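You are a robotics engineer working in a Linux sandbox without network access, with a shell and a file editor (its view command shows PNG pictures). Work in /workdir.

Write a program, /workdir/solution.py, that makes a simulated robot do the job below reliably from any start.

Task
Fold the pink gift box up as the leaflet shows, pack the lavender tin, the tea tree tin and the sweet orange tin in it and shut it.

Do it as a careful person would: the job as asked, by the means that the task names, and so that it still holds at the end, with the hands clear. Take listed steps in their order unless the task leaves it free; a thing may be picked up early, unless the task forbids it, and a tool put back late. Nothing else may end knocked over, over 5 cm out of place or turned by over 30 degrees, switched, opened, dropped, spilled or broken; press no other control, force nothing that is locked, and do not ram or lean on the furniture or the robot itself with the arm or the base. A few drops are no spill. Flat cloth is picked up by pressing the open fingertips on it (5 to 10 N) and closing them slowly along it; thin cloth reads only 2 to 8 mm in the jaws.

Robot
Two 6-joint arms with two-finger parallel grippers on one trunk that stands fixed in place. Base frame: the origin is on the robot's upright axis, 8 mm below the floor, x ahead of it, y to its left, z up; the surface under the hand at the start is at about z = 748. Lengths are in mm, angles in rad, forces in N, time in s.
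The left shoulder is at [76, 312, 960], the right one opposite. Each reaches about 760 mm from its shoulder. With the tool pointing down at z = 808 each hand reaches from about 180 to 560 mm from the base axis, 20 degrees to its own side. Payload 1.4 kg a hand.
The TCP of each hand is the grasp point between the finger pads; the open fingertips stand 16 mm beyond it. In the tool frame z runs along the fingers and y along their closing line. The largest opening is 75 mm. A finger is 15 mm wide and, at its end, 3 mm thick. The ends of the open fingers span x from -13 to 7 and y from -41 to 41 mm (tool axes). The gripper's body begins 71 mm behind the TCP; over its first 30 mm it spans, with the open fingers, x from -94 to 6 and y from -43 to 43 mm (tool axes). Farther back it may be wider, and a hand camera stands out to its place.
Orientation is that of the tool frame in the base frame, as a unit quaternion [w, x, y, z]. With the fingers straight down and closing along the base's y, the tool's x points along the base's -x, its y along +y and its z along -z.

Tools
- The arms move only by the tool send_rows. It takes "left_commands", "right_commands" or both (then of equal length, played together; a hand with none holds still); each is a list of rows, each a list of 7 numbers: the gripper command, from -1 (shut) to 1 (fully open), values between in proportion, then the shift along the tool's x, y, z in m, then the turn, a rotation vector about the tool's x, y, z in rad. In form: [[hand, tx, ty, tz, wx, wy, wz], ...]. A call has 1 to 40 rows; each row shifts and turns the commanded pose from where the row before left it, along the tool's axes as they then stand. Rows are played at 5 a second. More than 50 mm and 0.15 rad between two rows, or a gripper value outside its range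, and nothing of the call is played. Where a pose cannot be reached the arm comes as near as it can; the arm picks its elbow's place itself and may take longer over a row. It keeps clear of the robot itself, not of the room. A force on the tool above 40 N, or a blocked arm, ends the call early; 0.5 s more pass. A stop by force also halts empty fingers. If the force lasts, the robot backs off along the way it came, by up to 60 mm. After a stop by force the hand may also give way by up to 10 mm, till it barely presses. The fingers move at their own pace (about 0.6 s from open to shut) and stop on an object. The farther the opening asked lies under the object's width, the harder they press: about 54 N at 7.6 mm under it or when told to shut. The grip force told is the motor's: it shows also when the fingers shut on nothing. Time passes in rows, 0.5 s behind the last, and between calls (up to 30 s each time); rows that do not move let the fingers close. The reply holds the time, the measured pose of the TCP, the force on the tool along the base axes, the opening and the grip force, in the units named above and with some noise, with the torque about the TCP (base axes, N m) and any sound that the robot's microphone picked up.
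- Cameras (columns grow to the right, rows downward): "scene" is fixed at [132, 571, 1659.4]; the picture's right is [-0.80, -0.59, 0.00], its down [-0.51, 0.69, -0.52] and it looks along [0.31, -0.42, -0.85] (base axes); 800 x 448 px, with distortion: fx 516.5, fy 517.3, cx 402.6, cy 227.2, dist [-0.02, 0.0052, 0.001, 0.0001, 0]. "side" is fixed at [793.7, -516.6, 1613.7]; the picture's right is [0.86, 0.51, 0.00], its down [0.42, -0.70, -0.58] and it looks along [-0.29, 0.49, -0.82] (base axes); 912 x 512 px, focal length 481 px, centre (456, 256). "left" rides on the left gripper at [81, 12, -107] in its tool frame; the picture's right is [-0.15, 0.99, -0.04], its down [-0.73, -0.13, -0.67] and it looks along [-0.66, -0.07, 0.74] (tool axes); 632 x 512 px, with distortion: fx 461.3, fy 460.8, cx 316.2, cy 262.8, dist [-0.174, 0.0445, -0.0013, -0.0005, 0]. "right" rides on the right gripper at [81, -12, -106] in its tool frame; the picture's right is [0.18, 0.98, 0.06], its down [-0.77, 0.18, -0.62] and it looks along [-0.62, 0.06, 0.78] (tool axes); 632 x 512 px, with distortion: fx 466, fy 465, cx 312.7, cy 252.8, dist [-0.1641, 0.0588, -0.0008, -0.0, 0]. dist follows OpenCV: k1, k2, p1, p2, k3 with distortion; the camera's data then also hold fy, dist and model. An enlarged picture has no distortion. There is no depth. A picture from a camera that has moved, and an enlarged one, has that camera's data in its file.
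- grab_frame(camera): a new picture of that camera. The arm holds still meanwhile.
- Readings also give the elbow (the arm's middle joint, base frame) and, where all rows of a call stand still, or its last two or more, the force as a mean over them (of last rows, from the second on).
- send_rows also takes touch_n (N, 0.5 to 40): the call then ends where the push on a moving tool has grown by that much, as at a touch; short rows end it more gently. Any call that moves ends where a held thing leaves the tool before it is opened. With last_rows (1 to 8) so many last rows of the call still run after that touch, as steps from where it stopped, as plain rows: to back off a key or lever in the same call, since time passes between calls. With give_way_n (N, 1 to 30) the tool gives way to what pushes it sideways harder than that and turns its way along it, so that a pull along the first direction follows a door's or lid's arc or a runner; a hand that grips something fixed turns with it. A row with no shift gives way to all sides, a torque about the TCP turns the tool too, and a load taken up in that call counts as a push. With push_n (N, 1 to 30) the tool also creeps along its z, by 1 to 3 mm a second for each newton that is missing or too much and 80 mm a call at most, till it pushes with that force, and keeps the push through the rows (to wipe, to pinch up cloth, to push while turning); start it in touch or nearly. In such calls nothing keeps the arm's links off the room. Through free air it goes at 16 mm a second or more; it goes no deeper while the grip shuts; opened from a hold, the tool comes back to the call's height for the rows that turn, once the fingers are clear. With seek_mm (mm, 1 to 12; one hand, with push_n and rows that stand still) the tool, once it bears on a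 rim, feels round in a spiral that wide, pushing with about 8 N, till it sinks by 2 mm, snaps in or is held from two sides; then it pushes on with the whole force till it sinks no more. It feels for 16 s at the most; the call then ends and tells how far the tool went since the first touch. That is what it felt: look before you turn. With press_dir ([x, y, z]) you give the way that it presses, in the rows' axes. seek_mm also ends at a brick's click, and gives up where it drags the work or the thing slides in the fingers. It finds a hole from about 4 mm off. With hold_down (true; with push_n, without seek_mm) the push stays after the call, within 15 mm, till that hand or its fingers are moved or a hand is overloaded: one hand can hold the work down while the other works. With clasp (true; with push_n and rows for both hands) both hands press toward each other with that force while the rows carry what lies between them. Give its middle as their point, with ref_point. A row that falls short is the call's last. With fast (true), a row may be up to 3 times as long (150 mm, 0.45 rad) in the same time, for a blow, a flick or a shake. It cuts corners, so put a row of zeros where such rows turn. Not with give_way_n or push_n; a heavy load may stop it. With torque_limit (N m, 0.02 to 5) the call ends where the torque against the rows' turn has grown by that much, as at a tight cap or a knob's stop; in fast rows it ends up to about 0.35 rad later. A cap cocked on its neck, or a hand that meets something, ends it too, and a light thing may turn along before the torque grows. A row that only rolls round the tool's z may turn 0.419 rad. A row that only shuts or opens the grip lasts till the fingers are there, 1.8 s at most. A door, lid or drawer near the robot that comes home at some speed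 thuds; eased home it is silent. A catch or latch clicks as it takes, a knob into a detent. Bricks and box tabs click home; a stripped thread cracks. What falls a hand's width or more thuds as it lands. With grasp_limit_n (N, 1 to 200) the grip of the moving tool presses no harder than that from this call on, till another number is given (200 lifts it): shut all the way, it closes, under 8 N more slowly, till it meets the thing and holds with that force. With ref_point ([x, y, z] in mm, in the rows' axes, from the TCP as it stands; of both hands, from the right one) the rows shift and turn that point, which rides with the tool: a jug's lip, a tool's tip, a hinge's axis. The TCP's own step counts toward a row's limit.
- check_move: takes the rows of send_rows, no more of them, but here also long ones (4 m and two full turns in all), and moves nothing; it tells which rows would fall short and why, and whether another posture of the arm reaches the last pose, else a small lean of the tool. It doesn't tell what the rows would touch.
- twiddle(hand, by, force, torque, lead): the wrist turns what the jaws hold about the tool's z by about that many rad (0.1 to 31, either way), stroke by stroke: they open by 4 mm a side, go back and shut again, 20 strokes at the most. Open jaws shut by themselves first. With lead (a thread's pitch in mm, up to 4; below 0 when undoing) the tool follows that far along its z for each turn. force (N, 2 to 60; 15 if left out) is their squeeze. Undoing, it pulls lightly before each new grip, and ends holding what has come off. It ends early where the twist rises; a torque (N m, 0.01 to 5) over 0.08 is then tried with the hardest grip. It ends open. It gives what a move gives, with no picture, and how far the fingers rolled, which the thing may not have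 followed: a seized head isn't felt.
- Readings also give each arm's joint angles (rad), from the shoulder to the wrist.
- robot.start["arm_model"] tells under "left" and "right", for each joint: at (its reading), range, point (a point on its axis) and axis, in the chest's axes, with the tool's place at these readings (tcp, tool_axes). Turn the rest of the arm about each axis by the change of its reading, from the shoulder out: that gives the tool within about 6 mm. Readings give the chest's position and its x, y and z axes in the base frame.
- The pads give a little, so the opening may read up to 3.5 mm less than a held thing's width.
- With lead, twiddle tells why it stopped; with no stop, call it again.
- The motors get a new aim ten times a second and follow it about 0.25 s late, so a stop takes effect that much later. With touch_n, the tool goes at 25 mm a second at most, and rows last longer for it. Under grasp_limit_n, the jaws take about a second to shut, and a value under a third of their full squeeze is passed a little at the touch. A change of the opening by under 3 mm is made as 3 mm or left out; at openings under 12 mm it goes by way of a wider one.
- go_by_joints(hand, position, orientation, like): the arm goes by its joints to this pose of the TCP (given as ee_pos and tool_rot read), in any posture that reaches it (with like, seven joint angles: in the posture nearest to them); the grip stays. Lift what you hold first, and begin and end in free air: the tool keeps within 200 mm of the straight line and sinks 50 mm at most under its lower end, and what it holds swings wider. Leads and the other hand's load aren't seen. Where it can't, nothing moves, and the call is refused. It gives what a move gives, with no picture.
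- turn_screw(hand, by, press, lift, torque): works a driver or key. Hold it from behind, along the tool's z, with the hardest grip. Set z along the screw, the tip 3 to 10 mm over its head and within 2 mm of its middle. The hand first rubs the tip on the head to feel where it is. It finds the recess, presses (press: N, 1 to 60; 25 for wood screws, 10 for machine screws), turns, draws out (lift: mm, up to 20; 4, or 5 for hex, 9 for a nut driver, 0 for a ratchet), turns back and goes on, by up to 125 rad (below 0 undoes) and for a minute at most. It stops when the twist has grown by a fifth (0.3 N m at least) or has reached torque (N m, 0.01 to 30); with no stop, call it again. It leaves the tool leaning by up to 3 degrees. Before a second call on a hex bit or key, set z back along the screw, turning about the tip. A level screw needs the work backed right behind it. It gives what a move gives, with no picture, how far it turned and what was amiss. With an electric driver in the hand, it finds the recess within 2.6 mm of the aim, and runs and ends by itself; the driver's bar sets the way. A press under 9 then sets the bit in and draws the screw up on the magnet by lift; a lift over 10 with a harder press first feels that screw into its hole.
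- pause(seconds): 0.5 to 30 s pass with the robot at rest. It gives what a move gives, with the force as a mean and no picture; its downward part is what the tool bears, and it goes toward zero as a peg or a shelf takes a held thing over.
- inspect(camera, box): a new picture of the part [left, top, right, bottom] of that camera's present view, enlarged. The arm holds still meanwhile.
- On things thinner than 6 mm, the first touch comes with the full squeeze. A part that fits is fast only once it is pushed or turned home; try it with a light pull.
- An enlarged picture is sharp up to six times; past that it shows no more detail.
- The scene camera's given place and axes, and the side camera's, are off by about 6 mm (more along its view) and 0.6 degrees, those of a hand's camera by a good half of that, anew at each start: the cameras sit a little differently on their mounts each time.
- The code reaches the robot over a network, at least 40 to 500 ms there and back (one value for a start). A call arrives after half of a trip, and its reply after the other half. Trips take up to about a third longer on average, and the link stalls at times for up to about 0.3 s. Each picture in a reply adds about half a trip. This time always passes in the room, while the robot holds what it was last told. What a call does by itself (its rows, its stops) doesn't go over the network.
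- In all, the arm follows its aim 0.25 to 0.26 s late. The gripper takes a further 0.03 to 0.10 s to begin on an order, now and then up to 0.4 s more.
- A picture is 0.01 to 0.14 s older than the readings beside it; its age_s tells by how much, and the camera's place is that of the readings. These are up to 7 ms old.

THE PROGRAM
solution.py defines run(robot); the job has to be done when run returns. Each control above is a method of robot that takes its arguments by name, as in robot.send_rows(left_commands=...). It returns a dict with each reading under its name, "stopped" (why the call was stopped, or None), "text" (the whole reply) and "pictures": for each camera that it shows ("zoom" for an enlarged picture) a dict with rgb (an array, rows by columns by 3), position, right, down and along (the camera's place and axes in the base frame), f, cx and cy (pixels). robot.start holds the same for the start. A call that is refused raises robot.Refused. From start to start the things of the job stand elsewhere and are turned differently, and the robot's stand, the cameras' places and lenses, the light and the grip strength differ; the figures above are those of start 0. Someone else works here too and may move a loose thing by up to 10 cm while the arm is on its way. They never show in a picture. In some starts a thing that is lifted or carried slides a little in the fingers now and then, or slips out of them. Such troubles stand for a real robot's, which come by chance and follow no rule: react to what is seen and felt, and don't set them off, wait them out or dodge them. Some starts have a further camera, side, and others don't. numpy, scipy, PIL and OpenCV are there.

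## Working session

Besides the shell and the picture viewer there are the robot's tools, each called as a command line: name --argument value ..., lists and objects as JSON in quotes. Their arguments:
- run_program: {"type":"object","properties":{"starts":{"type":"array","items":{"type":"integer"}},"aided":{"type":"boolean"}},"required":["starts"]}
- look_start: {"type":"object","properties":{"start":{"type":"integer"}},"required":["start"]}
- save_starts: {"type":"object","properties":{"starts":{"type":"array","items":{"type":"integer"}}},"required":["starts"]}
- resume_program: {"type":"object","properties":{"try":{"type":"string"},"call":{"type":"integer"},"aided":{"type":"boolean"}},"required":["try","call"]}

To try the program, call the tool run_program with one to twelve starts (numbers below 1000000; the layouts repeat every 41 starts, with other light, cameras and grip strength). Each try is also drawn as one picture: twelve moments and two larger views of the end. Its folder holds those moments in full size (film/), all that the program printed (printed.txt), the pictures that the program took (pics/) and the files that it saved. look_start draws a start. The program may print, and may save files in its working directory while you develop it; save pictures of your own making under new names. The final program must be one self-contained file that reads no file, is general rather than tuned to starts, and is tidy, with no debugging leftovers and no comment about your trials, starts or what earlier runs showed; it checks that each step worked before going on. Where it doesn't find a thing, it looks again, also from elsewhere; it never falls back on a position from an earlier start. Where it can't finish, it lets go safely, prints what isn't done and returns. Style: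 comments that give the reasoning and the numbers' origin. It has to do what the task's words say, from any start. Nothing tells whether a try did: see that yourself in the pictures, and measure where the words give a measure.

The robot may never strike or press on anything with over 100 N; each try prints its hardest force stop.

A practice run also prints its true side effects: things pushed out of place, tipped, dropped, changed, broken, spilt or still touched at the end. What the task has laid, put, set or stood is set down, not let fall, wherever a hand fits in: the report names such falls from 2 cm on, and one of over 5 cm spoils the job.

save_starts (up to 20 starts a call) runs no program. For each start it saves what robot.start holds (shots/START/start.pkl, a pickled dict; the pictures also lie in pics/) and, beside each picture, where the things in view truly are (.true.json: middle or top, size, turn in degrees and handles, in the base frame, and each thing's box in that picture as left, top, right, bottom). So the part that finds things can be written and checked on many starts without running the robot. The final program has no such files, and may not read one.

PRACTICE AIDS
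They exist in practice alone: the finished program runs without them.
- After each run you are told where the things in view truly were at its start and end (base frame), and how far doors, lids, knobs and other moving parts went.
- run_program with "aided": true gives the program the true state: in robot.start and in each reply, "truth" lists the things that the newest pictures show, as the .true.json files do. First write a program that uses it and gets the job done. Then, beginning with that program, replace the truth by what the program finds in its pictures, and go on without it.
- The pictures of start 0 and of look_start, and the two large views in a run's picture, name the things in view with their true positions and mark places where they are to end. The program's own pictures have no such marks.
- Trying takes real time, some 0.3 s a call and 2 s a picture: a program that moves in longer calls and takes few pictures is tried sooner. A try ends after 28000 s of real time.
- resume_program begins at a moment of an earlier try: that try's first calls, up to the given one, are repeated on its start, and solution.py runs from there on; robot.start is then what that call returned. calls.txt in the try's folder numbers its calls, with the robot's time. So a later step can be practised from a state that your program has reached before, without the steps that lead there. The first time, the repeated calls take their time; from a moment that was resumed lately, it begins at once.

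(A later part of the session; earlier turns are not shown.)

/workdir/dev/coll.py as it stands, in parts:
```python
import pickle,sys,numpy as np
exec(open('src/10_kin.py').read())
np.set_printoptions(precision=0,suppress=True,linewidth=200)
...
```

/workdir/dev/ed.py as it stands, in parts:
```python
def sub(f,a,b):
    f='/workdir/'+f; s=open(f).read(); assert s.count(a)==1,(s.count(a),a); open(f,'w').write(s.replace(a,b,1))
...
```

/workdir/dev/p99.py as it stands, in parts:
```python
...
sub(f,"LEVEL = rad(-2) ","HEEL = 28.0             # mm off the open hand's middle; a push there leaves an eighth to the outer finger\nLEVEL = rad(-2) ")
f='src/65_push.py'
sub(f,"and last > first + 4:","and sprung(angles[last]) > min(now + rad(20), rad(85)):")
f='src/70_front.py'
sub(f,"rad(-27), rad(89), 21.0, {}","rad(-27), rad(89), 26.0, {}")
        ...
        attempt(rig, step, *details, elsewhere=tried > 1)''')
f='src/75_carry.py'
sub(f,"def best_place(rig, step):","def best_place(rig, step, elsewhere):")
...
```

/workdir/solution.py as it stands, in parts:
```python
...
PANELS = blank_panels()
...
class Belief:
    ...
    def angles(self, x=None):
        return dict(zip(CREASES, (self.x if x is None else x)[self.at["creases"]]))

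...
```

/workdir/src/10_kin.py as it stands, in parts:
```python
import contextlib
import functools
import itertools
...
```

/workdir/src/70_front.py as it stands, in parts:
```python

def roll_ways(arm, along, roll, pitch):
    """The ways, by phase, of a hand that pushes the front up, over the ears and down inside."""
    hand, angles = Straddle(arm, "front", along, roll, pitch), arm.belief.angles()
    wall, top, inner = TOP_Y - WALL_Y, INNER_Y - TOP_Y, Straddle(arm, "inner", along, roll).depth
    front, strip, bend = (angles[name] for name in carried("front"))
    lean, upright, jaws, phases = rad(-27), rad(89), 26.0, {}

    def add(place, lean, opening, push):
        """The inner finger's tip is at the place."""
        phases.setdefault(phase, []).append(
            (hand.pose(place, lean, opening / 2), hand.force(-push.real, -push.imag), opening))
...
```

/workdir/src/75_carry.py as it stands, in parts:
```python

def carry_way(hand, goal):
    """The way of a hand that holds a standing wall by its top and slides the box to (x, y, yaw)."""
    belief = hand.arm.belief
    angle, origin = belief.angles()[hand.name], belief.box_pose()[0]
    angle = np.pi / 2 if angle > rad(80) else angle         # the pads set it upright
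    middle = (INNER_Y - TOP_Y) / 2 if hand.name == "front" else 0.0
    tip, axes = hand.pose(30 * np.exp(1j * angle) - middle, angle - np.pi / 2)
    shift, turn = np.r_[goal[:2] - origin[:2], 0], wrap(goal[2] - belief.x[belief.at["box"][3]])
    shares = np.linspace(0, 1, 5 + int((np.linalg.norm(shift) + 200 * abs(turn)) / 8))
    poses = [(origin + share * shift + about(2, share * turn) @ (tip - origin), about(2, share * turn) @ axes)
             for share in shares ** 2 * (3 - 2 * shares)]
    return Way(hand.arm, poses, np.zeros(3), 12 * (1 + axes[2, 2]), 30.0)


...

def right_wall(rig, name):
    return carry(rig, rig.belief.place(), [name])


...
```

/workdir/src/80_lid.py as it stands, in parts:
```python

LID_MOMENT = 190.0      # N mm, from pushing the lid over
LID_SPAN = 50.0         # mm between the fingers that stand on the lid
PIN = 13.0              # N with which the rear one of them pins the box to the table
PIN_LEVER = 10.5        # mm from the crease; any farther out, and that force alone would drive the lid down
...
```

```bash
cd /workdir && cat src/30_world.py src/60_fold.py
```

```text
# ---------------------------------------------------------------------------
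# What is believed about the world: one Kalman filter over the arms' and cameras' errors,
# the box's place and its creases.
# ---------------------------------------------------------------------------

HANDS = ("left", "right")
TABLE_HEIGHT = 745.0    # a first guess only: the robot stands up to 1 cm higher or lower


class Belief:
    def __init__(self, start):
        self.at, mean, spread = {}, [], []

        def add(key, sigma, value=0.0):
            self.at[key] = np.arange(len(mean), len(mean) + len(sigma))
            mean.extend(np.broadcast_to(value, len(sigma)))
            spread.extend(sigma)

        # The spreads follow the robot's data sheet: the hand is off by 2 to 6 degrees, which
        # the small wrist motors account for, and cameras by 6 mm and 0.6 degrees or half of it.
        for hand in HANDS:
            add((hand, "joints"), rad([0.5, 0.4, 0.4, 2.8, 1.4, 2.5]))
            add((hand, "sag"), [0.004, 0.004], [0.007, 0.004])
            add((hand, "stand"), [11, 3, 2.5, 0.006, 0.007, 0.004], [0, 0, 0, 0, -0.008, 0])
            add((hand, "camera"), [3.5, 3.5, 4.5, 0.006, 0.006, 0.006])
        for camera in ("scene", "side"):
            add((camera, "camera"), [8, 8, 8, 0.011, 0.011, 0.011])
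        add("shake", [0.0] * 6)             # what the model leaves open in one picture
        add("box", [0, 0, 12, 0], [400, 0, TABLE_HEIGHT, 0])    # x, y, z, yaw
        add("creases", [0.0] * len(CREASES))
        self.x = np.array(mean, float)
        self.P = np.diag(np.square(spread))
        self.chains = {hand: Chain(start, hand) for hand in HANDS}
        self.clutter, self.tins = None, {}
        # Ways that the last step may have ended, the likeliest first: {crease: (degrees, give or take)}.
        self.outcomes = []

    def reset(self, index, value, sigma):
        self.x[index] = value
        self.P[index, :] = self.P[:, index] = 0
        self.P[index, index] = np.square(sigma)

    def snapshot(self):
        return self.x.copy(), self.P.copy(), self.tins.copy()

    def restore(self, snapshot):
        self.x, self.P, self.tins = (part.copy() for part in snapshot)

    def loosen(self, index, sigma):
        self.P[index, index] += np.square(sigma)

    def crease(self, name):
        return self.at["creases"][CREASES.index(name)]

    def angles(self, x=None):
        return dict(zip(CREASES, (self.x if x is None else x)[self.at["creases"]]))

    def spreads(self):
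        return dict(zip(CREASES, np.sqrt(np.diag(self.P)[self.at["creases"]])))

    def expect(self, name, angle, degrees):
        """A crease should now stand at this angle, give or take so many degrees."""
        self.reset(self.crease(name), angle, rad(degrees))

    def assume(self, outcome):
        """An outcome gives creases' angles and their spreads, in degrees."""
        for name, (angle, spread) in outcome.items():
            self.expect(name, rad(angle), spread)

    def doubt(self, names, degrees):
        self.loosen([self.crease(name) for name in names], rad(degrees))

    def folded(self):
        """The creases that are no longer flat."""
        return [name for name, angle in self.angles().items() if abs(angle) > rad(6)]

    def place(self):
        """The box's x, y and yaw."""
        return self.x[self.at["box"][[0, 1, 3]]]

    def put(self, place):
        """Take the box, with the tins that are in it, to be at this x, y and yaw."""
        spots = {name: self.in_box(top) for name, top in self.tins.items()}
        self.x[self.at["box"][[0, 1, 3]]] = place
        self.tins.update({name: self.on_panel("floor", spot) for name, spot in spots.items()
                          if abs(spot[0]) < SIDE_X and abs(spot[1]) < WALL_Y})

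    def box_pose(self, x=None):
        box = (self.x if x is None else x)[self.at["box"]]
        return box[:3], about(2, box[3])

    def in_box(self, points):
        origin, turn = self.box_pose()
        return (points - origin) @ turn

    def table(self):
        return self.x[self.at["box"][2]] - SKIN

    def panel_pose(self, name, angles=None):
        """From the flat blank to the base frame, with some creases at other angles if given."""
        origin, turn = self.box_pose()
        R, t = panel_poses({**self.angles(), **(angles or {})})[name]
        return turn @ R, turn @ t + origin

    def on_panel(self, name, points, angles=None):
        R, t = self.panel_pose(name, angles)
        return np.asarray(points, float) @ R.T + t

    def card(self, names=NAMES, angles=None):
        poses, (origin, turn) = panel_poses({**self.angles(), **(angles or {})}), self.box_pose()
        return origin + np.concatenate([PANELS[name].points @ poses[name][0].T + poses[name][1]
                                        for name in names]) @ turn.T

    def joint_error(self, hand, q, x):
        """True less read joint angles: fixed offsets, and the wrist's sag under the hand."""
        pitch = q[..., 1:4].sum(-1)
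        error = np.zeros_like(q) + x[self.at[hand, "joints"]]
        error[..., 3:5] += x[self.at[hand, "sag"]] * np.stack(
            [np.sin(pitch) * np.cos(q[..., 4]), np.cos(pitch) * np.sin(q[..., 4])], axis=-1)
        return error

    def stand(self, hand, x):
        """Rotation and shift of the whole arm, turning about the middle of the work area."""
        stand, middle = x[self.at[hand, "stand"]], np.array([400.0, -100.0, 850.0])
        turn = rot(stand[3:])
        return turn, stand[:3] + middle - turn @ middle

    def tool_pose(self, hand, q, x=None):
        """Where the TCP truly is at these joint readings."""
        x = self.x if x is None else x
        p, R = self.chains[hand].forward(q + self.joint_error(hand, q, x))
        turn, shift = self.stand(hand, x)
        return p @ turn.T + shift, turn @ R

    def joints_for(self, hand, tip, R):
        """Joint readings that truly put the fingertip there, and their room to the limits."""
        turn, shift = self.stand(hand, self.x)
        chain = self.chains[hand]
        q, _ = chain.inverse((tip - R @ TIP - shift) @ turn, turn.T @ R)
        q = q - self.joint_error(hand, q, self.x)
        return q, np.minimum(q - chain.low, chain.high - q).min(-1)

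    def jacobian(self, function, x, index):
        base = function(x)
        columns = []
        for i in index:
            moved = x.copy()
            moved[i] += 1e-5
            columns.append((function(moved) - base) / 1e-5)
        return np.array(columns).T

    def update(self, index, J, residual, sigma):
        """Kalman update with measurements J @ (change of x[index]) = residual."""
        weighted = J / np.square(np.broadcast_to(sigma, len(J)))[:, None]
        information = J.T @ weighted
        gain = self.P[:, index] @ np.linalg.inv(
            np.eye(len(index)) + information @ self.P[np.ix_(index, index)])
        self.x = self.x + gain @ (weighted.T @ residual)
        self.P = self.P - gain @ information @ self.P[index, :]
        self.P = (self.P + self.P.T) / 2

    def nudged(self, distance):
        """The box may have been shifted by about this much, and turned to match."""
        self.loosen(self.at["box"], [distance, distance, 0, distance / 130])

    def touched(self, hand, q, height):
        """At these joint readings the fingertip was felt to be that high over the table."""
        def above(x):
            p, R = self.tool_pose(hand, q, x)
            return (p + R @ TIP)[2:] - x[self.at["box"][2]] + SKIN

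        index = np.r_[self.arm_index(hand), self.at["box"]]
        self.update(index, self.jacobian(above, self.x, index), height - above(self.x), 1.2)

    def arm_index(self, hand):
        return np.concatenate([self.at[hand, part] for part in ("joints", "sag", "stand")])


# One finger's outline as its camera sees it (tool frame, y from the pad outward).
FINGER_OUTLINE = np.array([[7, 23.9, -50], [7, 7.9, -11.5], [7, 3.15, 16], [7, 0.4, 16],
                           [-6.8, 0.4, 16], [-39, 0.4, -31]])


class View:
    """A picture with its camera, placed by the belief rather than by the readings."""

    def __init__(self, belief, camera, picture, arm=None):
        self.belief, self.camera, self.rgb = belief, camera, picture["rgb"]
        self.smooth = cv2.GaussianBlur(self.rgb.astype(np.float32), (0, 0), 0.8)
        self.pink = pinkness(self.smooth)
        black = np.uint8((self.smooth.max(2) < 70) & (np.ptp(self.smooth, axis=2) < 20))    # the grippers
        self.focal = np.array([picture["f"], picture.get("fy", picture["f"])])
        self.centre = np.array([picture["cx"], picture["cy"]]) - 0.5    # as array indices
        self.dist = np.array(picture.get("dist", [0] * 5), float)
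        self.position = np.array(picture["position"], float)
        self.axes = np.array([picture[key] for key in ("right", "down", "along")], float).T
        self.index = np.r_[belief.at[camera, "camera"], belief.at["shake"]]
        self.q = None
        if arm is not None:                 # a hand camera is kept in the tool's frame
            self.q = arm.q + arm.slack()
            self.position, self.axes = arm.mount
            self.index = np.r_[self.index, belief.arm_index(camera)]
            for side in (1, -1):
                outline = np.r_[FINGER_OUTLINE + arm.opening / 2 * Y, [[7, 0, -60], [7, 0, -110], [7, 65, -110]]]
                cv2.fillPoly(black, [np.int32(self.pixels(outline * [1, side, 1], self.mount(belief.x)))], 1)
        self.hidden = cv2.dilate(cv2.erode(black, np.ones((9, 9))), np.ones((19, 19)))

    def mount(self, x):
        error = x[self.belief.at[self.camera, "camera"]]
        return self.position + error[:3], rot(error[3:]) @ self.axes

    def pose(self, x=None):
        x = self.belief.x if x is None else x
        position, axes = self.mount(x)
        if self.q is not None:
            p, R = self.belief.tool_pose(self.camera, self.q, x)
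            position, axes = p + R @ position, R @ axes
        shake = x[self.belief.at["shake"]]
        return position + shake[:3], rot(shake[3:]) @ axes

    def pixels(self, points, pose=None):
        """Pixels of points; those behind or far beside the lens get absurd ones."""
        position, axes = pose or self.pose()
        local = (points - position) @ axes
        u, v = np.moveaxis(np.clip(local[..., :2] / np.maximum(local[..., 2:], 1), -9, 9), -1, 0)
        k1, k2, p1, p2, k3 = self.dist
        r2 = np.minimum(u * u + v * v, 1.8)
        gain = 1 + r2 * (k1 + r2 * (k2 + r2 * k3))
        return self.centre + self.focal * np.stack(
            [u * gain + 2 * p1 * u * v + p2 * (r2 + 2 * u * u),
             v * gain + p1 * (r2 + 2 * v * v) + 2 * p2 * u * v], axis=-1)

    def inside(self, pixels, border=3):
        size = np.array(self.rgb.shape[1::-1])
        return ((pixels > border) & (pixels < size - 1 - border)).all(-1)

    def shows(self, pixels, border=3):
        """Whether these pixels show the room, and not the robot itself."""
        column, row = np.moveaxis(np.clip(pixels, 0, np.array(self.rgb.shape[1::-1]) - 1).astype(int), -1, 0)
        return self.inside(pixels, border) & (self.hidden[row, column] == 0)

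    def hide(self, centres, radii):
        position, axes = self.pose()
        for pixel, radius, depth in zip(self.pixels(centres), radii, (centres - position) @ axes[:, 2]):
            if depth > 100:
                cv2.circle(self.hidden, tuple(map(int, pixel)), int(self.focal[0] * radius / depth), 1, -1)

    def from_above(self, image, cell, height=0.0):
        """An image of this view laid onto a level plane over the table, and where it is valid."""
        places = table_grid(cell, self.belief.table() + height)
        pixels, position = self.pixels(places), self.pose()[0]
        steep = unit(position - places)[..., 2] > 0.45
        return sample(image, pixels), self.shows(pixels) & steep


CORNER, EXTENT = np.array([100, -800]), np.array([800, 1450])      # the part of the room in reach


def table_grid(cell, z):
    x, y = np.meshgrid(*[np.arange(low, low + size, cell) for low, size in zip(CORNER, EXTENT)], indexing="ij")
    return np.stack([x, y, np.full(x.shape, z)], axis=-1)


def sample(image, pixels):
    pixels = pixels.astype(np.float32)
    return cv2.remap(image, pixels[..., 0], pixels[..., 1], cv2.INTER_LINEAR,
                     borderMode=cv2.BORDER_REPLICATE)


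def pinkness(rgb):
    """Blue and red against green, for the light there is: about 0.3 more on the card than on wood or grey."""
    return rgb @ np.float32([0.6, -1.6, 1]) / (0.7 * cv2.blur(rgb.max(2), (41, 41)) + 12)


# ---------------------------------------------------------------------------
# Folding a panel up from the table with one hand
#
# The card springs back to 0.58 of a fold's angle beyond the first 15 degrees. A panel that is
# to stand upright by itself therefore has to be folded right over and pressed flat.
# ---------------------------------------------------------------------------

PRESS = 24.0            # N; with a friction of 0.5, finger and table then each bear 12 N sideways
HEEL = 28.0             # mm off the open hand's middle; a push there leaves an eighth to the outer finger
LEVEL = rad(-2)         # the lean at which one open finger is on the card, the other on the table
LEAN = rad(40)          # leaning farther, the inner fingertip digs into the card


def sprung(angle):
    return 0.64 * (angle - rad(12))


class Straddle:
    """Hand poses with one finger on either side of a crease that lies on the table.

    Places are complex numbers: outward from the crease, and up. A positive lean tips the hand
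    inward, `pitch` tips it along the crease, and `roll` is the side that its camera is on.
    """

    def __init__(self, arm, name, along, roll, pitch=0.0):
        self.arm, self.name, self.panel = arm, name, PANELS[name]
        self.origin = self.panel.pivot + along * np.abs(self.panel.axis)
        self.upright = rot(self.panel.outward * pitch) @ frame(-Z, roll * self.panel.axis)
        self.outer = self.upright[:, 1] @ self.panel.outward    # the outer finger's side in the tool
        outline = self.panel.outline.astype(np.float32)
        self.depth = max(depth for depth in np.arange(38, 51, 0.25) if cv2.pointPolygonTest(
            outline, tuple((self.origin + depth * self.panel.outward)[:2]), False) >= 0)

    def edge(self, angles=None):
        R, t = panel_poses({**self.arm.belief.angles(), **(angles or {})})[self.name]
        edge = R @ (self.origin + self.depth * self.panel.outward) + t - self.origin
        return edge @ self.panel.outward + 1j * edge[2]

    def force(self, inward, down):
        return -inward * self.arm.belief.box_pose()[1] @ self.panel.outward - down * Z

    def pose(self, place, lean, aside=0.0):
        """The middle between the fingertips lies `aside` from the place, towards the outer one."""
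        origin, turn = self.arm.belief.box_pose()
        axes = turn @ rot(self.panel.axis * lean) @ self.upright
        point = self.origin + place.real * self.panel.outward + place.imag * Z
        corner = 7 * np.clip(5 * self.upright[2, 0], -1, 1)     # a pitched finger touches with this
        return origin + turn @ point + axes @ [-corner, self.outer * aside, 0], axes

    def heeled(self, lean, opening):
        """The pose with the inner fingertip on its spot."""
        return self.pose(SKIN * 1j - self.heel, lean, opening / 2)

    def stroke(self, leans):
        """Poses that turn about the inner fingertip while the outer pad carries the edge."""
        edge = self.edge()
        heel = self.heel = min(FULL_OPENING - 5 - edge.real, self.depth - 2.5)
        poses = [self.heeled(LEVEL, FULL_OPENING)]
        for lean in leans:
            crease = heel * np.exp(-1j * (lean - LEVEL))
            span = crease.real + np.sqrt(max(self.depth ** 2 - (edge.imag - crease.imag) ** 2, 0))
            poses.append(self.heeled(lean, span))
        return poses

    def room(self):
        """Room for prying, to the robot's own limits and to the card that already stands."""
        tips, axes = map(np.array, zip(*self.stroke([LEAN / 2, LEAN]) + [self.heeled(LEAN, 15)]))
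        belief = self.arm.belief
        card = belief.card([name for name in NAMES if name not in carried(self.name)])
        card = card[card[:, 2] > belief.table() + 12]
        room = leeway(self.arm, tips, axes, -PRESS * Z, [FULL_OPENING] * 3 + [15], bearing=-HEEL * self.outer)[0].min()
        if len(card):
            room = min([room] + [2 * hand_gap(card, *self.heeled(lean, opening), opening) for lean, opening
                                 in ((LEVEL, FULL_OPENING), (LEAN, FULL_OPENING), (LEAN, 20))])
        return room


def pry(rig, hand, angle, inward):
    """Raise a panel's edge: no finger fits under flat card, so friction has to lift it.

    The inner finger presses the neighbouring panel down, the outer one squeezes the cut edge,
    and the hand tips inward. It pushes `inward` so that the inner finger's friction holds the blank still.
    """
    arm = hand.arm
    tip, axes = hand.stroke([])[0]
    sink(rig, arm, tip + 12 * Z, axes)
    land(rig, arm, tip, axes)
    miss = arm.pose()[0] - tip
    poses = [(tip + miss, axes) for tip, axes in hand.stroke(np.linspace(LEVEL, LEAN, 9))[1:]]
    arm.bearing = -HEEL * hand.outer
    rig.move(arm, [arm.goal] * 3, np.outer([0.5, 0.75, 1], -PRESS * Z))
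    arm.grip = min(hand.heel * np.sin(angle) / np.sin(angle - LEAN + LEVEL), 38)
    rig.move(arm, arm.line(poses[:1] * 4), hand.force(inward, PRESS), grasp_limit_n=13)
    arm.bearing = -42 * hand.outer          # beyond the inner finger, to lift with the outer one
    rig.move(arm, arm.line(poses[1:], 10), hand.force(inward, PRESS - 2))
    rig.wait(5)                             # a crease takes its set within seconds
    S(rig, "dwell")  # DEV
    # Open and come upright about the inner fingertip, which would drag the card if it moved.
    openings = np.r_[np.linspace(arm.opening, FULL_OPENING, 5)[1:], [FULL_OPENING] * 5]
    leans = np.r_[[LEAN] * 3, np.linspace(LEAN, rad(8), 6)]
    miss = arm.pose()[0] - hand.heeled(LEAN, arm.opening)[0]
    tips, axes = zip(*map(hand.heeled, leans, openings))
    arm.bearing = -33 * hand.outer
    rig.move(arm, arm.joints(tips + miss, axes)[0], np.outer([15] + [10] * 6 + [5, 0], -Z), openings)
    arm.bearing = 0.0


# Where along each crease its panel has a straight edge to squeeze.
PRY_SPOTS = {"side": (0, -20, 20), "inner": (20, -20), "wing": (180, 172, 190), "flap": (0, -30, 30)}


def raise_panel(rig, name, angle, misses=0):
    """One stroke towards folding a panel over to that angle; from flat it gets to about 60 degrees."""
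    belief = rig.belief
    hands = [Straddle(*choice) for choice in itertools.product(
        rig.arms.values(), [name], PRY_SPOTS[name.strip("+-")], (1, -1), rad([0, -10, 10]))]
    scores = [worth(hand.room()) - 30 * abs(hand.upright[2, 0])
              - 0.08 * np.linalg.norm(np.abs(hand.origin) - np.abs(hands[0].origin)) for hand in hands]
    yield max(scores)
    hand = hands[np.argmax(scores)]
    park(rig, rig.other(hand.arm))
    come_over(rig, hand.arm, *hand.stroke([])[0], FULL_OPENING)
    glance(rig, hand.arm)
    belief.doubt(carried(name), 20)
    belief.doubt(["front", "top"] if name == "inner" else [], 3)
    pry(rig, hand, angle, (5.5, 4.3, 6.7)[misses % 3])      # the arm's level force is only known to 1 or 2 N
    belief.expect(name, min(sprung(angle), 2.5 * belief.angles()[name] + rad(25)), 25)
    belief.nudged(5.0)
    rise(rig, hand.arm)


def grid(xs, ys):
    """Spots on the inner face of the flat blank."""
    return np.array([[x, y, SKIN] for x in xs for y in ys], float)
```

```bash
cd /workdir/dev && cat > t1.py <<'E'
from ed import *
sub('src/60_fold.py','0.58 of a fold\'s angle beyond the first 15 degrees','0.64 of a fold\'s angle beyond the first 12 degrees')
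sub('src/10_kin.py','import contextlib\n','''"""Fold the pink gift box, pack the three tins in it and shut it.

The order is the leaflet's: sides up, ears in, the front wall rolled over the ears until its tabs
click, the lid's wings and flap, the back wall, the tins, and the lid with its flap tucked in.

The arms are soft, and several degrees off their readings. So the edges of a model of the box are
matched to every picture, which corrects the arms, the cameras, the box's place and its creases at
once; and forces are made by commanding the joints beyond their goal. After each step the box is
looked over, and a step that has not worked is tried again. Units are mm, rad and N.
"""

import contextlib
''')
sub('src/70_front.py','''

def roll_ways(''','''

# ---------------------------------------------------------------------------
# The front: a double wall that is rolled over the ears and held by two tabs in the floor
# ---------------------------------------------------------------------------

def roll_ways(''')
sub('src/75_carry.py','''

def carry_way(''','''

# ---------------------------------------------------------------------------
# Sliding the box over the table, since the arms cannot do every fold at every place
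# ---------------------------------------------------------------------------

def carry_way(''')
sub('src/75_carry.py','''def right_wall(rig, name):
''','''def right_wall(rig, name):
    """Pinch a wall where it stands, which sets it upright."""
''')
sub('src/80_lid.py','''

LID_MOMENT =''','''

# ---------------------------------------------------------------------------
# The back wall and the lid
# ---------------------------------------------------------------------------

LID_MOMENT =''')
E
python3 t1.py; cd ..; cat > dev/final.sh <<'E'
#!/bin/bash
# builds the final solution.py
cd /workdir; cat src/*.py | grep -v "# DEV$" > solution.py; python3 -m py_compile solution.py && wc -l solution.py && awk 'length>120' solution.py
E
chmod +x dev/final.sh; dev/final.sh; sed -n '1,/^def fit_folds/p' src/35_edges.py; grep -n "open(\|truth\|traceback\|pickle" solution.py
```

```text
2639 solution.py
            ways[-1].price += np.interp(angles[-1] - angles[last], [0, 0.3, 3], [0, 12, 24]) + 10 * (angles[first] - now)
        push = (max(share, 0) * np.interp(bend, [0.2, 0.4], [PANELS["back"].moment / (lever + wall), LID_MOMENT / lever])


class Sketch:
    """Where pink should end in a view of the box.

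    It ends at the box's silhouette, and on both sides of a cut edge, which is black and white.
    Each edge point therefore comes twice: with pink to its one side, and to its other.
    """

    def __init__(self, view, x):
        self.pose, (origin, turn) = view.pose(x), view.belief.box_pose(x)
        R, t = map(np.array, zip(*panel_poses(view.belief.angles(x)).values()))
        self.R, self.t = turn @ R, t @ turn.T + origin
        R = self.R[EDGE_OWNERS]
        self.points = np.einsum("nij,nj->ni", R, EDGE_POINTS) + self.t[EDGE_OWNERS]
        normals, faces = np.einsum("nij,nj->ni", R, EDGE_NORMALS), R[:, :, 2]
        rays, along = self.points - self.pose[0], np.cross(normals, faces)
        self.aside = unit(np.cross(rays, along))
        # Half the width of a cut face that is turned to the camera; below 0, that of pink card.
        self.strip = -SKIN * np.where(
            EDGE_CUT, np.abs(np.sum(faces * self.aside, 1)) * np.sign(np.sum(rays * normals, 1)), 0.6)
        inward = np.r_[self.aside, -self.aside]
        ends = np.r_[self.points, self.points] + np.tile(self.strip, 2)[:, None] * inward
        self.lines = view.pixels(ends + [0 * ends, -inward, np.r_[along, along]], self.pose)

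    def depth(self, points):
        """How far behind each point its ray meets the card; infinite if it does not."""
        rays = points - self.pose[0]
        start, way = (self.pose[0] - self.t)[:, None] @ self.R, unit(rays) @ self.R
        length = -start[..., 2] / (way[..., 2] + 1e-12)
        hit = panel_at(start + length[..., None] * way) == np.arange(len(NAMES))[:, None]
        return np.where(hit, length, np.inf).min(0) - np.linalg.norm(rays, axis=1)

    def seen(self, names):
        """Which of these panels' edges no card hides."""
        far, near = np.isfinite([[self.depth(self.points + step * side * self.aside) for side in (1, -1)]
                                 for step in (3.8, 0.8)])
        return (far & (~(far | near)[::-1] | (self.strip > 0.7)) & (self.depth(self.points) > -0.5)
                & np.isin(NAMES, names)[EDGE_OWNERS]).ravel()


def normals_of(pixels, outside, along):
    """Unit steps across edges in a picture, from inside to outside."""
    across = unit(along - pixels) @ [[0, 1], [-1, 0]]
    return across * np.where(np.sum(across * (outside - pixels), 1) < 0, -1, 1)[:, None]


def best_match(A, offsets, finest, tries, rng):
    """Pick for each edge point one of its candidate offsets so that all agree with A @ z.

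    z has a unit normal prior. The search anneals from several draws of that prior and returns
    the chosen offsets with their weights (near 1: agrees, near 0: hidden or mismatched).
    """
    U, S, _ = np.linalg.svd(A, full_matrices=False)
    A = (U * S)[:, S > 0.3]
    rows, best = np.arange(len(A)), None
    reach = np.linalg.norm(A, axis=1)
    for attempt in range(tries):
        z = rng.normal(size=A.shape[1]) * (attempt > 0)
        for share in np.r_[np.geomspace(0.8, 0.02, 11), 0, 0]:
            scale = finest + share * reach
            chosen = offsets[rows, np.abs(offsets - (A @ z)[:, None]).argmin(1)]
            weight = 1 / (1 + ((chosen - A @ z) / (2 * scale)) ** 2) ** 2
            weighted = A * (weight / scale ** 2)[:, None]
            z = np.linalg.solve(weighted.T @ A + np.eye(len(z)), weighted.T @ chosen)
        score = weight.sum() - z @ z / 2
        if best is None or score > best[0]:
            best = score, chosen, weight
    return best[1:]


def align(view, index, outline, contrast, noise, least):
    """Update the belief so that a model's edges lie on the picture's.

    outline(x) gives the edges' pixels at the state x, the pixels of points a little outside
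    them, of points a little along them, and which of them can be seen. contrast(grid)
    scores the places on a line across each edge. Returns each edge point's agreement; with
    less than `least` of it in all, the belief stays as it was.
    """
    belief = view.belief
    index = index[np.diag(belief.P)[index] > 1e-12]
    values, vectors = np.linalg.eigh(belief.P[np.ix_(index, index)])
    root = vectors * np.sqrt(np.maximum(values, 0))
    rng = np.random.default_rng(0)
    before, x = (belief.x, belief.P), belief.x
    for stage in range(3):
        pixels, outside, along, seen = outline(x)
        across = normals_of(pixels, outside, along)
        seen = seen() & view.inside(pixels, -30 if stage == 0 else 3)
        agreement = np.zeros(len(pixels))
        if seen.sum() < least:
            break
        J = belief.jacobian(lambda x: np.sum(outline(x)[0] * across, 1)[seen], x, index)
        reach = int(min(70, 5 + 3 * np.linalg.norm(J @ root, axis=1).max()) if stage == 0 else 12 / stage)
        steps = np.arange(-reach - 4, reach + 4.1, 0.5)
        grid = pixels[seen, None] + across[seen, None] * steps[:, None]
        score = contrast(grid) * view.inside(grid)
        left, middle, right = score[:, :-2], score[:, 1:-1], score[:, 2:]
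        peak = (middle > left) & (middle >= right) & (middle > 1)
        place = steps[1:-1] + 0.25 * (right - left) / np.maximum(2 * middle - left - right, 1e-6)
        strongest = np.argsort(-middle * peak, axis=1)[:, :4]
        offsets = np.take_along_axis(np.where(peak, place, 1e3), strongest, 1)
        belief.x, belief.P = before
        chosen, agreement[seen] = best_match(J @ root, offsets + (J @ (x - belief.x)[index])[:, None],
                                             0.4 + 0.3 * noise, 12 if stage == 0 else 1, rng)
        belief.update(index, J, chosen, noise / np.sqrt(agreement[seen] + 1e-12))
        x = belief.x
    view.matched = pixels[seen], agreement[seen]  # DEV
    if agreement.sum() < least:
        belief.x, belief.P = before
        agreement[:] = 0
    return agreement


def fall(image, grid):
    """How much the image drops from inside to outside at each place of the grid's rows."""
    profile = cv2.GaussianBlur(sample(image, grid), (13, 1), 2.2)
    drop = np.zeros_like(profile)
    drop[:, 3:-3] = profile[:, :-6] - profile[:, 6:]
    return drop


def fit_fingers(view, opening):
    """Correct a hand camera's place by where the black fingers show in its picture."""
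    points, along = [], []
    for a, b, count in zip(FINGER_OUTLINE, FINGER_OUTLINE[1:], (6, 8, 3, 5, 8)):
        points += list(a + np.linspace(0, 1, count + 4)[2:-2, None] * (b - a))
        along += [unit(b - a)] * count
    points = np.array(points) + [0, opening / 2, 0]
    points, along = np.r_[points, points * [1, -1, 1]], np.r_[along, np.multiply(along, [-1, 1, -1])]

    def outline(x):
        pixels, ahead = view.pixels(np.array([points, points + along]), view.mount(x))
        return pixels, pixels + (ahead - pixels) @ [[0, 1], [-1, 0]], ahead, lambda: True

    dark = -view.smooth.max(2)
    return align(view, view.belief.at[view.camera, "camera"], outline,
                 lambda grid: fall(dark, grid) / 25, 1.2, 0.6 * len(points)).any()


def fit_box(view, names=NAMES):
    """Correct the belief by these panels' edges; returns how many edge points agree."""
    belief = view.belief

    def outline(x):
        sketch = Sketch(view, x)
        return *sketch.lines, lambda: sketch.seen(names) & view.shows(sketch.lines[0], -30)

    noise = 1.0 if max(belief.angles().values()) < 0.1 else 3.0    # px; folded edges are less true
    belief.reset(belief.at["shake"], 0, [0.4] * 3 + [0.0012] * 3)
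    agreement = align(view, np.r_[view.index, belief.at["box"], belief.at["creases"]], outline,
                      lambda grid: fall(view.pink, grid) / 0.06 * view.shows(grid), noise, 25)
    belief.reset(belief.at["shake"], 0, 0)
    return agreement.sum()


def edges_found(view, x, names=NAMES):
    """For each edge point that the view should show at the state x, whether it does: 0 to 1."""
    sketch = Sketch(view, x)
    lines = sketch.lines[:, sketch.seen(names) & view.shows(sketch.lines[0])]
    if not lines.size:
        return np.zeros(0)
    pink = sample(view.pink, lines[0, :, None] + normals_of(*lines)[:, None] * np.arange(-3, 4)[:, None])
    return np.clip((pink[:, :3] - pink[:, 4:]).max(1) / 0.08 - 0.5, 0, 1)


def evidence(views, x, names=NAMES):
    """Edges that show speak for the state x, and those that are missing against it."""
    return sum(np.sum(edges_found(view, x, names) - 0.35) for view in views)


LOOSE = rad(4.5)
FOUND = 0.6             # the box is where it is believed to be if this share of its edges shows


def fit_folds(views):
```

```bash
cd /workdir/dev && cat > t1.py <<'E'
from ed import *
sub('src/35_edges.py','''

class Sketch:''','''

# ---------------------------------------------------------------------------
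# Matching the model's edges to pictures
# ---------------------------------------------------------------------------

class Sketch:''')
sub('src/65_push.py','''            ways[-1].price += np.interp(angles[-1] - angles[last], [0, 0.3, 3], [0, 12, 24]) + 10 * (angles[first] - now)
''','''            late, early = angles[first] - now, angles[-1] - angles[last]
            ways[-1].price += 10 * late + np.interp(early, [0, 0.3, 3], [0, 12, 24])
''')
sub('src/80_lid.py','''        push = (max(share, 0) * np.interp(bend, [0.2, 0.4], [PANELS["back"].moment / (lever + wall), LID_MOMENT / lever])
                * (1j - np.interp(back + bend, [0.3, 1.2], [1.0, 0.2])) * out)
''','''        force = np.interp(bend, [0.2, 0.4], [PANELS["back"].moment / (lever + wall), LID_MOMENT / lever])
        push = max(share, 0) * force * (1j - np.interp(back + bend, [0.3, 1.2], [1.0, 0.2])) * out
''')
E
python3 t1.py; cd ..; dev/final.sh; cp solution.py dev/final_101.py
```

```text
2644 solution.py
```

run_program --starts '[20,21,22,23,24,25,26,27,28,29,30,31]'

```text
start 20: the program ran to its end; ended at 2288 s after 1270 calls; force stops 0; side effects: none; picture: runs/101_start20/film.png
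truly, at the start (base frame, mm): pink gift box middle [395.0, -108.0, 733.0], turned 175.0 degrees; lavender tin middle [416.0, 236.0, 745.0], turned 44.0 degrees; pink gift box inside top [395.0, -110.0, 735.0], turned 175.0 degrees; tea tree tin middle [514.0, 205.0, 745.0], turned -15.0 degrees; sweet orange tin middle [614.0, 202.0, 745.0], turned -115.0 degrees; pink gift box right side middle [275.0, -96.0, 733.0], turned to 0.0 degrees (shut 90.0, open 0.0); pink gift box right back ear middle [267.0, -181.0, 733.0], turned to 0.0 degrees (shut 90.0, open 0.0); pink gift box right front ear middle [284.0, -9.0, 733.0], turned to -0.0 degrees (shut 90.0, open 0.0); pink gift box back wall middle [387.0, -193.0, 733.0], turned to -0.0 degrees (shut 90.0, open 0.0); pink gift box front wall middle [403.0, -22.0, 733.0], turned to -0.0 degrees (shut 90.0, open 0.0); pink gift box wall top middle [406.0, 5.0, 733.0], turned to -0.0 degrees (shut 90.0, open 0.0); pink gift box right lid wing middle [270.0, -266.0, 733.0], turned to 0.0 degrees (shut 90.0, open 0.0); pink gift box inner wall middle [408.0, 32.0, 733.0], turned to -0.0 degrees (shut 90.0, open 0.0); pink gift box lid middle [379.0, -273.0, 733.0], turned to -0.0 degrees (shut 90.0, open 0.0); pink gift box left side middle [515.0, -119.0, 733.0], turned to 0.0 degrees (shut 90.0, open 0.0); tin tray middle [520.0, 226.0, 737.0], turned 86.0 degrees
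truly, at the end (base frame, mm): pink gift box middle [357.0, -75.0, 733.0], turned 178.0 degrees; lavender tin middle [413.0, -81.0, 743.0], turned 52.0 degrees; pink gift box inside top [357.0, -77.0, 735.0], turned 178.0 degrees; tea tree tin middle [297.0, -79.0, 743.0], turned 90.0 degrees; sweet orange tin middle [356.0, -79.0, 743.0], turned -53.0 degrees; pink gift box back wall middle [355.0, -138.0, 757.0], turned to 87.2 degrees (shut 90.0, open 0.0); pink gift box right back ear middle [285.0, -131.0, 757.0], turned to 89.4 degrees (shut 90.0, open 0.0); pink gift box left back ear middle [424.0, -136.0, 757.0], turned to 89.4 degrees (shut 90.0, open 0.0); pink gift box lid middle [356.0, -82.0, 783.0], turned to 91.3 degrees (shut 90.0, open 0.0); tin tray middle [520.0, 226.0, 737.0], turned 86.0 degrees; pink gift box right lid wing middle [265.0, -76.0, 765.0], turned to 90.1 degrees (shut 90.0, open 0.0); pink gift box right side middle [260.0, -72.0, 757.0], turned to 90.0 degrees (shut 90.0, open 0.0); pink gift box left lid wing middle [449.0, -82.0, 765.0], turned to 89.8 degrees (shut 90.0, open 0.0); pink gift box left side middle [453.0, -78.0, 757.0], turned to 89.5 degrees (shut 90.0, open 0.0); pink gift box wall top middle [359.0, -16.0, 782.0], turned to 85.8 degrees (shut 90.0, open 0.0); pink gift box lid flap middle [358.0, -25.0, 764.0], turned to 88.1 degrees (shut 90.0, open 0.0)
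truly, parts that move: pink gift box right side turns from 90 (shut) to 0 (open) degrees: 0 at the start, 0 to 154.4 on the way, 90 at the end; pink gift box right back ear turns from 90 (shut) to 0 (open) degrees: 0 at the start, -49.9 to 147.6 on the way, 89.4 at the end; pink gift box right front ear turns from 90 (shut) to 0 (open) degrees: -0 at the start, -49.5 to 147.7 on the way, 89.6 at the end; pink gift box back wall turns from 90 (shut) to 0 (open) degrees: -0 at the start, -2.7 to 90.6 on the way, 87.2 at the end; pink gift box front wall turns from 90 (shut) to 0 (open) degrees: -0 at the start, -3.3 to 90.6 on the way, 89.4 at the end; pink gift box wall top turns from 90 (shut) to 0 (open) degrees: -0 at the start, -0.1 to 97.5 on the way, 85.8 at the end; pink gift box right lid wing turns from 90 (shut) to 0 (open) degrees: 0 at the start, 0 to 154.2 on the way, 90.1 at the end; pink gift box inner wall turns from 90 (shut) to 0 (open) degrees: -0 at the start, -0 to 110.5 on the way, 93.3 at the end
The box is folded, packed and shut.

start 21: the program ran to its end; ended at 2303 s after 1293 calls; force stops 0; side effects: none; picture: runs/101_start21/film.png
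truly, at the start (base frame, mm): pink gift box middle [431.0, -110.0, 748.0], turned -9.0 degrees; lavender tin middle [516.0, 214.0, 760.0], turned 29.0 degrees; pink gift box inside top [431.0, -108.0, 750.0], turned -9.0 degrees; tea tree tin middle [441.0, 216.0, 760.0], turned 5.0 degrees; sweet orange tin middle [368.0, 249.0, 760.0], turned 112.0 degrees; pink gift box left side middle [312.0, -91.0, 748.0], turned to 0.0 degrees (shut 90.0, open 0.0); pink gift box left back ear middle [325.0, -7.0, 748.0], turned to 0.0 degrees (shut 90.0, open 0.0); pink gift box left front ear middle [298.0, -177.0, 748.0], turned to -0.0 degrees (shut 90.0, open 0.0); pink gift box back wall middle [444.0, -25.0, 748.0], turned to -0.0 degrees (shut 90.0, open 0.0); pink gift box front wall middle [417.0, -194.0, 748.0], turned to -0.0 degrees (shut 90.0, open 0.0); pink gift box left lid wing middle [349.0, 74.0, 748.0], turned to 0.0 degrees (shut 90.0, open 0.0); pink gift box wall top middle [413.0, -221.0, 748.0], turned to -0.0 degrees (shut 90.0, open 0.0); pink gift box inner wall middle [408.0, -248.0, 748.0], turned to -0.0 degrees (shut 90.0, open 0.0); pink gift box lid middle [457.0, 54.0, 748.0], turned to -0.0 degrees (shut 90.0, open 0.0); pink gift box right side middle [550.0, -129.0, 748.0], turned to 0.0 degrees (shut 90.0, open 0.0); tin tray middle [449.0, 212.0, 752.0], turned -100.0 degrees
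truly, at the end (base frame, mm): pink gift box middle [389.0, -103.0, 748.0], turned 177.0 degrees; lavender tin middle [447.0, -110.0, 758.0], turned 9.0 degrees; pink gift box inside top [389.0, -105.0, 750.0], turned 177.0 degrees; tea tree tin middle [328.0, -104.0, 758.0], turned 67.0 degrees; sweet orange tin middle [388.0, -106.0, 758.0], turned 69.0 degrees; pink gift box right back ear middle [317.0, -158.0, 773.0], turned to 89.4 degrees (shut 90.0, open 0.0); pink gift box back wall middle [386.0, -166.0, 772.0], turned to 87.1 degrees (shut 90.0, open 0.0); tin tray middle [449.0, 214.0, 752.0], turned -100.0 degrees; pink gift box lid middle [389.0, -111.0, 799.0], turned to 90.0 degrees (shut 90.0, open 0.0); pink gift box left back ear middle [456.0, -165.0, 772.0], turned to 89.4 degrees (shut 90.0, open 0.0); pink gift box right lid wing middle [296.0, -103.0, 782.0], turned to 87.8 degrees (shut 90.0, open 0.0); pink gift box right side middle [293.0, -99.0, 772.0], turned to 89.3 degrees (shut 90.0, open 0.0); pink gift box left lid wing middle [481.0, -111.0, 782.0], turned to 91.2 degrees (shut 90.0, open 0.0); pink gift box left side middle [486.0, -108.0, 772.0], turned to 89.9 degrees (shut 90.0, open 0.0); pink gift box wall top middle [392.0, -45.0, 797.0], turned to 85.9 degrees (shut 90.0, open 0.0); pink gift box lid flap middle [392.0, -53.0, 782.0], turned to 89.2 degrees (shut 90.0, open 0.0)
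truly, parts that move: pink gift box left side turns from 90 (shut) to 0 (open) degrees: 0 at the start, 0 to 152.5 on the way, 89.9 at the end; pink gift box left back ear turns from 90 (shut) to 0 (open) degrees: 0 at the start, -43.1 to 137.6 on the way, 89.4 at the end; pink gift box left front ear turns from 90 (shut) to 0 (open) degrees: -0 at the start, -42.7 to 157.6 on the way, 89.6 at the end; pink gift box back wall turns from 90 (shut) to 0 (open) degrees: -0 at the start, -2 to 90.6 on the way, 87.1 at the end; pink gift box front wall turns from 90 (shut) to 0 (open) degrees: -0 at the start, -2.3 to 90.6 on the way, 89.4 at the end; pink gift box left lid wing turns from 90 (shut) to 0 (open) degrees: 0 at the start, 0 to 156.1 on the way, 91.2 at the end; pink gift box wall top turns from 90 (shut) to 0 (open) degrees: -0 at the start, -0.1 to 97 on the way, 85.9 at the end; pink gift box inner wall turns from 90 (shut) to 0 (open) degrees: -0 at the start, -0 to 107 on the way, 93.2 at the end
The box is folded, packed and shut.

start 22: the program ran to its end; ended at 2235 s after 1373 calls; force stops 0; side effects: none; picture: runs/101_start22/film.png
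truly, at the start (base frame, mm): pink gift box middle [440.0, -93.0, 751.0], turned -177.0 degrees; lavender tin middle [468.0, 243.0, 763.0], turned -48.0 degrees; pink gift box inside top [440.0, -95.0, 752.0], turned -177.0 degrees; tea tree tin middle [384.0, 197.0, 763.0], turned 138.0 degrees; sweet orange tin middle [298.0, 183.0, 763.0], turned -31.0 degrees; pink gift box right side middle [320.0, -98.0, 751.0], turned to 0.0 degrees (shut 90.0, open 0.0); pink gift box right back ear middle [324.0, -183.0, 751.0], turned to 0.0 degrees (shut 90.0, open 0.0); pink gift box right front ear middle [316.0, -11.0, 751.0], turned to -0.0 degrees (shut 90.0, open 0.0); pink gift box front wall middle [437.0, -7.0, 751.0], turned to -0.0 degrees (shut 90.0, open 0.0); pink gift box back wall middle [444.0, -179.0, 751.0], turned to -0.0 degrees (shut 90.0, open 0.0); tin tray middle [375.0, 215.0, 755.0], turned 121.0 degrees; pink gift box wall top middle [435.0, 20.0, 751.0], turned to -0.0 degrees (shut 90.0, open 0.0); pink gift box right lid wing middle [338.0, -267.0, 751.0], turned to 0.0 degrees (shut 90.0, open 0.0); pink gift box inner wall middle [434.0, 47.0, 751.0], turned to -0.0 degrees (shut 90.0, open 0.0); pink gift box lid middle [448.0, -259.0, 751.0], turned to -0.0 degrees (shut 90.0, open 0.0); pink gift box left side middle [561.0, -88.0, 751.0], turned to 0.0 degrees (shut 90.0, open 0.0)
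truly, at the end (base frame, mm): pink gift box middle [383.0, -71.0, 751.0], turned 178.0 degrees; lavender tin middle [437.0, -79.0, 761.0], turned -8.0 degrees; pink gift box inside top [383.0, -72.0, 752.0], turned 178.0 degrees; tea tree tin middle [325.0, -73.0, 761.0], turned 161.0 degrees; sweet orange tin middle [383.0, -75.0, 761.0], turned -70.0 degrees; tin tray middle [375.0, 215.0, 755.0], turned 121.0 degrees; pink gift box right back ear middle [311.0, -126.0, 775.0], turned to 89.4 degrees (shut 90.0, open 0.0); pink gift box back wall middle [380.0, -133.0, 775.0], turned to 87.2 degrees (shut 90.0, open 0.0); pink gift box left back ear middle [450.0, -132.0, 775.0], turned to 89.4 degrees (shut 90.0, open 0.0); pink gift box lid middle [382.0, -78.0, 800.0], turned to 91.2 degrees (shut 90.0, open 0.0); pink gift box right lid wing middle [291.0, -71.0, 783.0], turned to 91.1 degrees (shut 90.0, open 0.0); pink gift box right side middle [286.0, -67.0, 775.0], turned to 89.8 degrees (shut 90.0, open 0.0); pink gift box left lid wing middle [473.0, -78.0, 783.0], turned to 95.9 degrees (shut 90.0, open 0.0); pink gift box left side middle [479.0, -75.0, 775.0], turned to 89.4 degrees (shut 90.0, open 0.0); pink gift box wall top middle [385.0, -12.0, 799.0], turned to 86.8 degrees (shut 90.0, open 0.0); pink gift box lid flap middle [385.0, -21.0, 782.0], turned to 88.2 degrees (shut 90.0, open 0.0)
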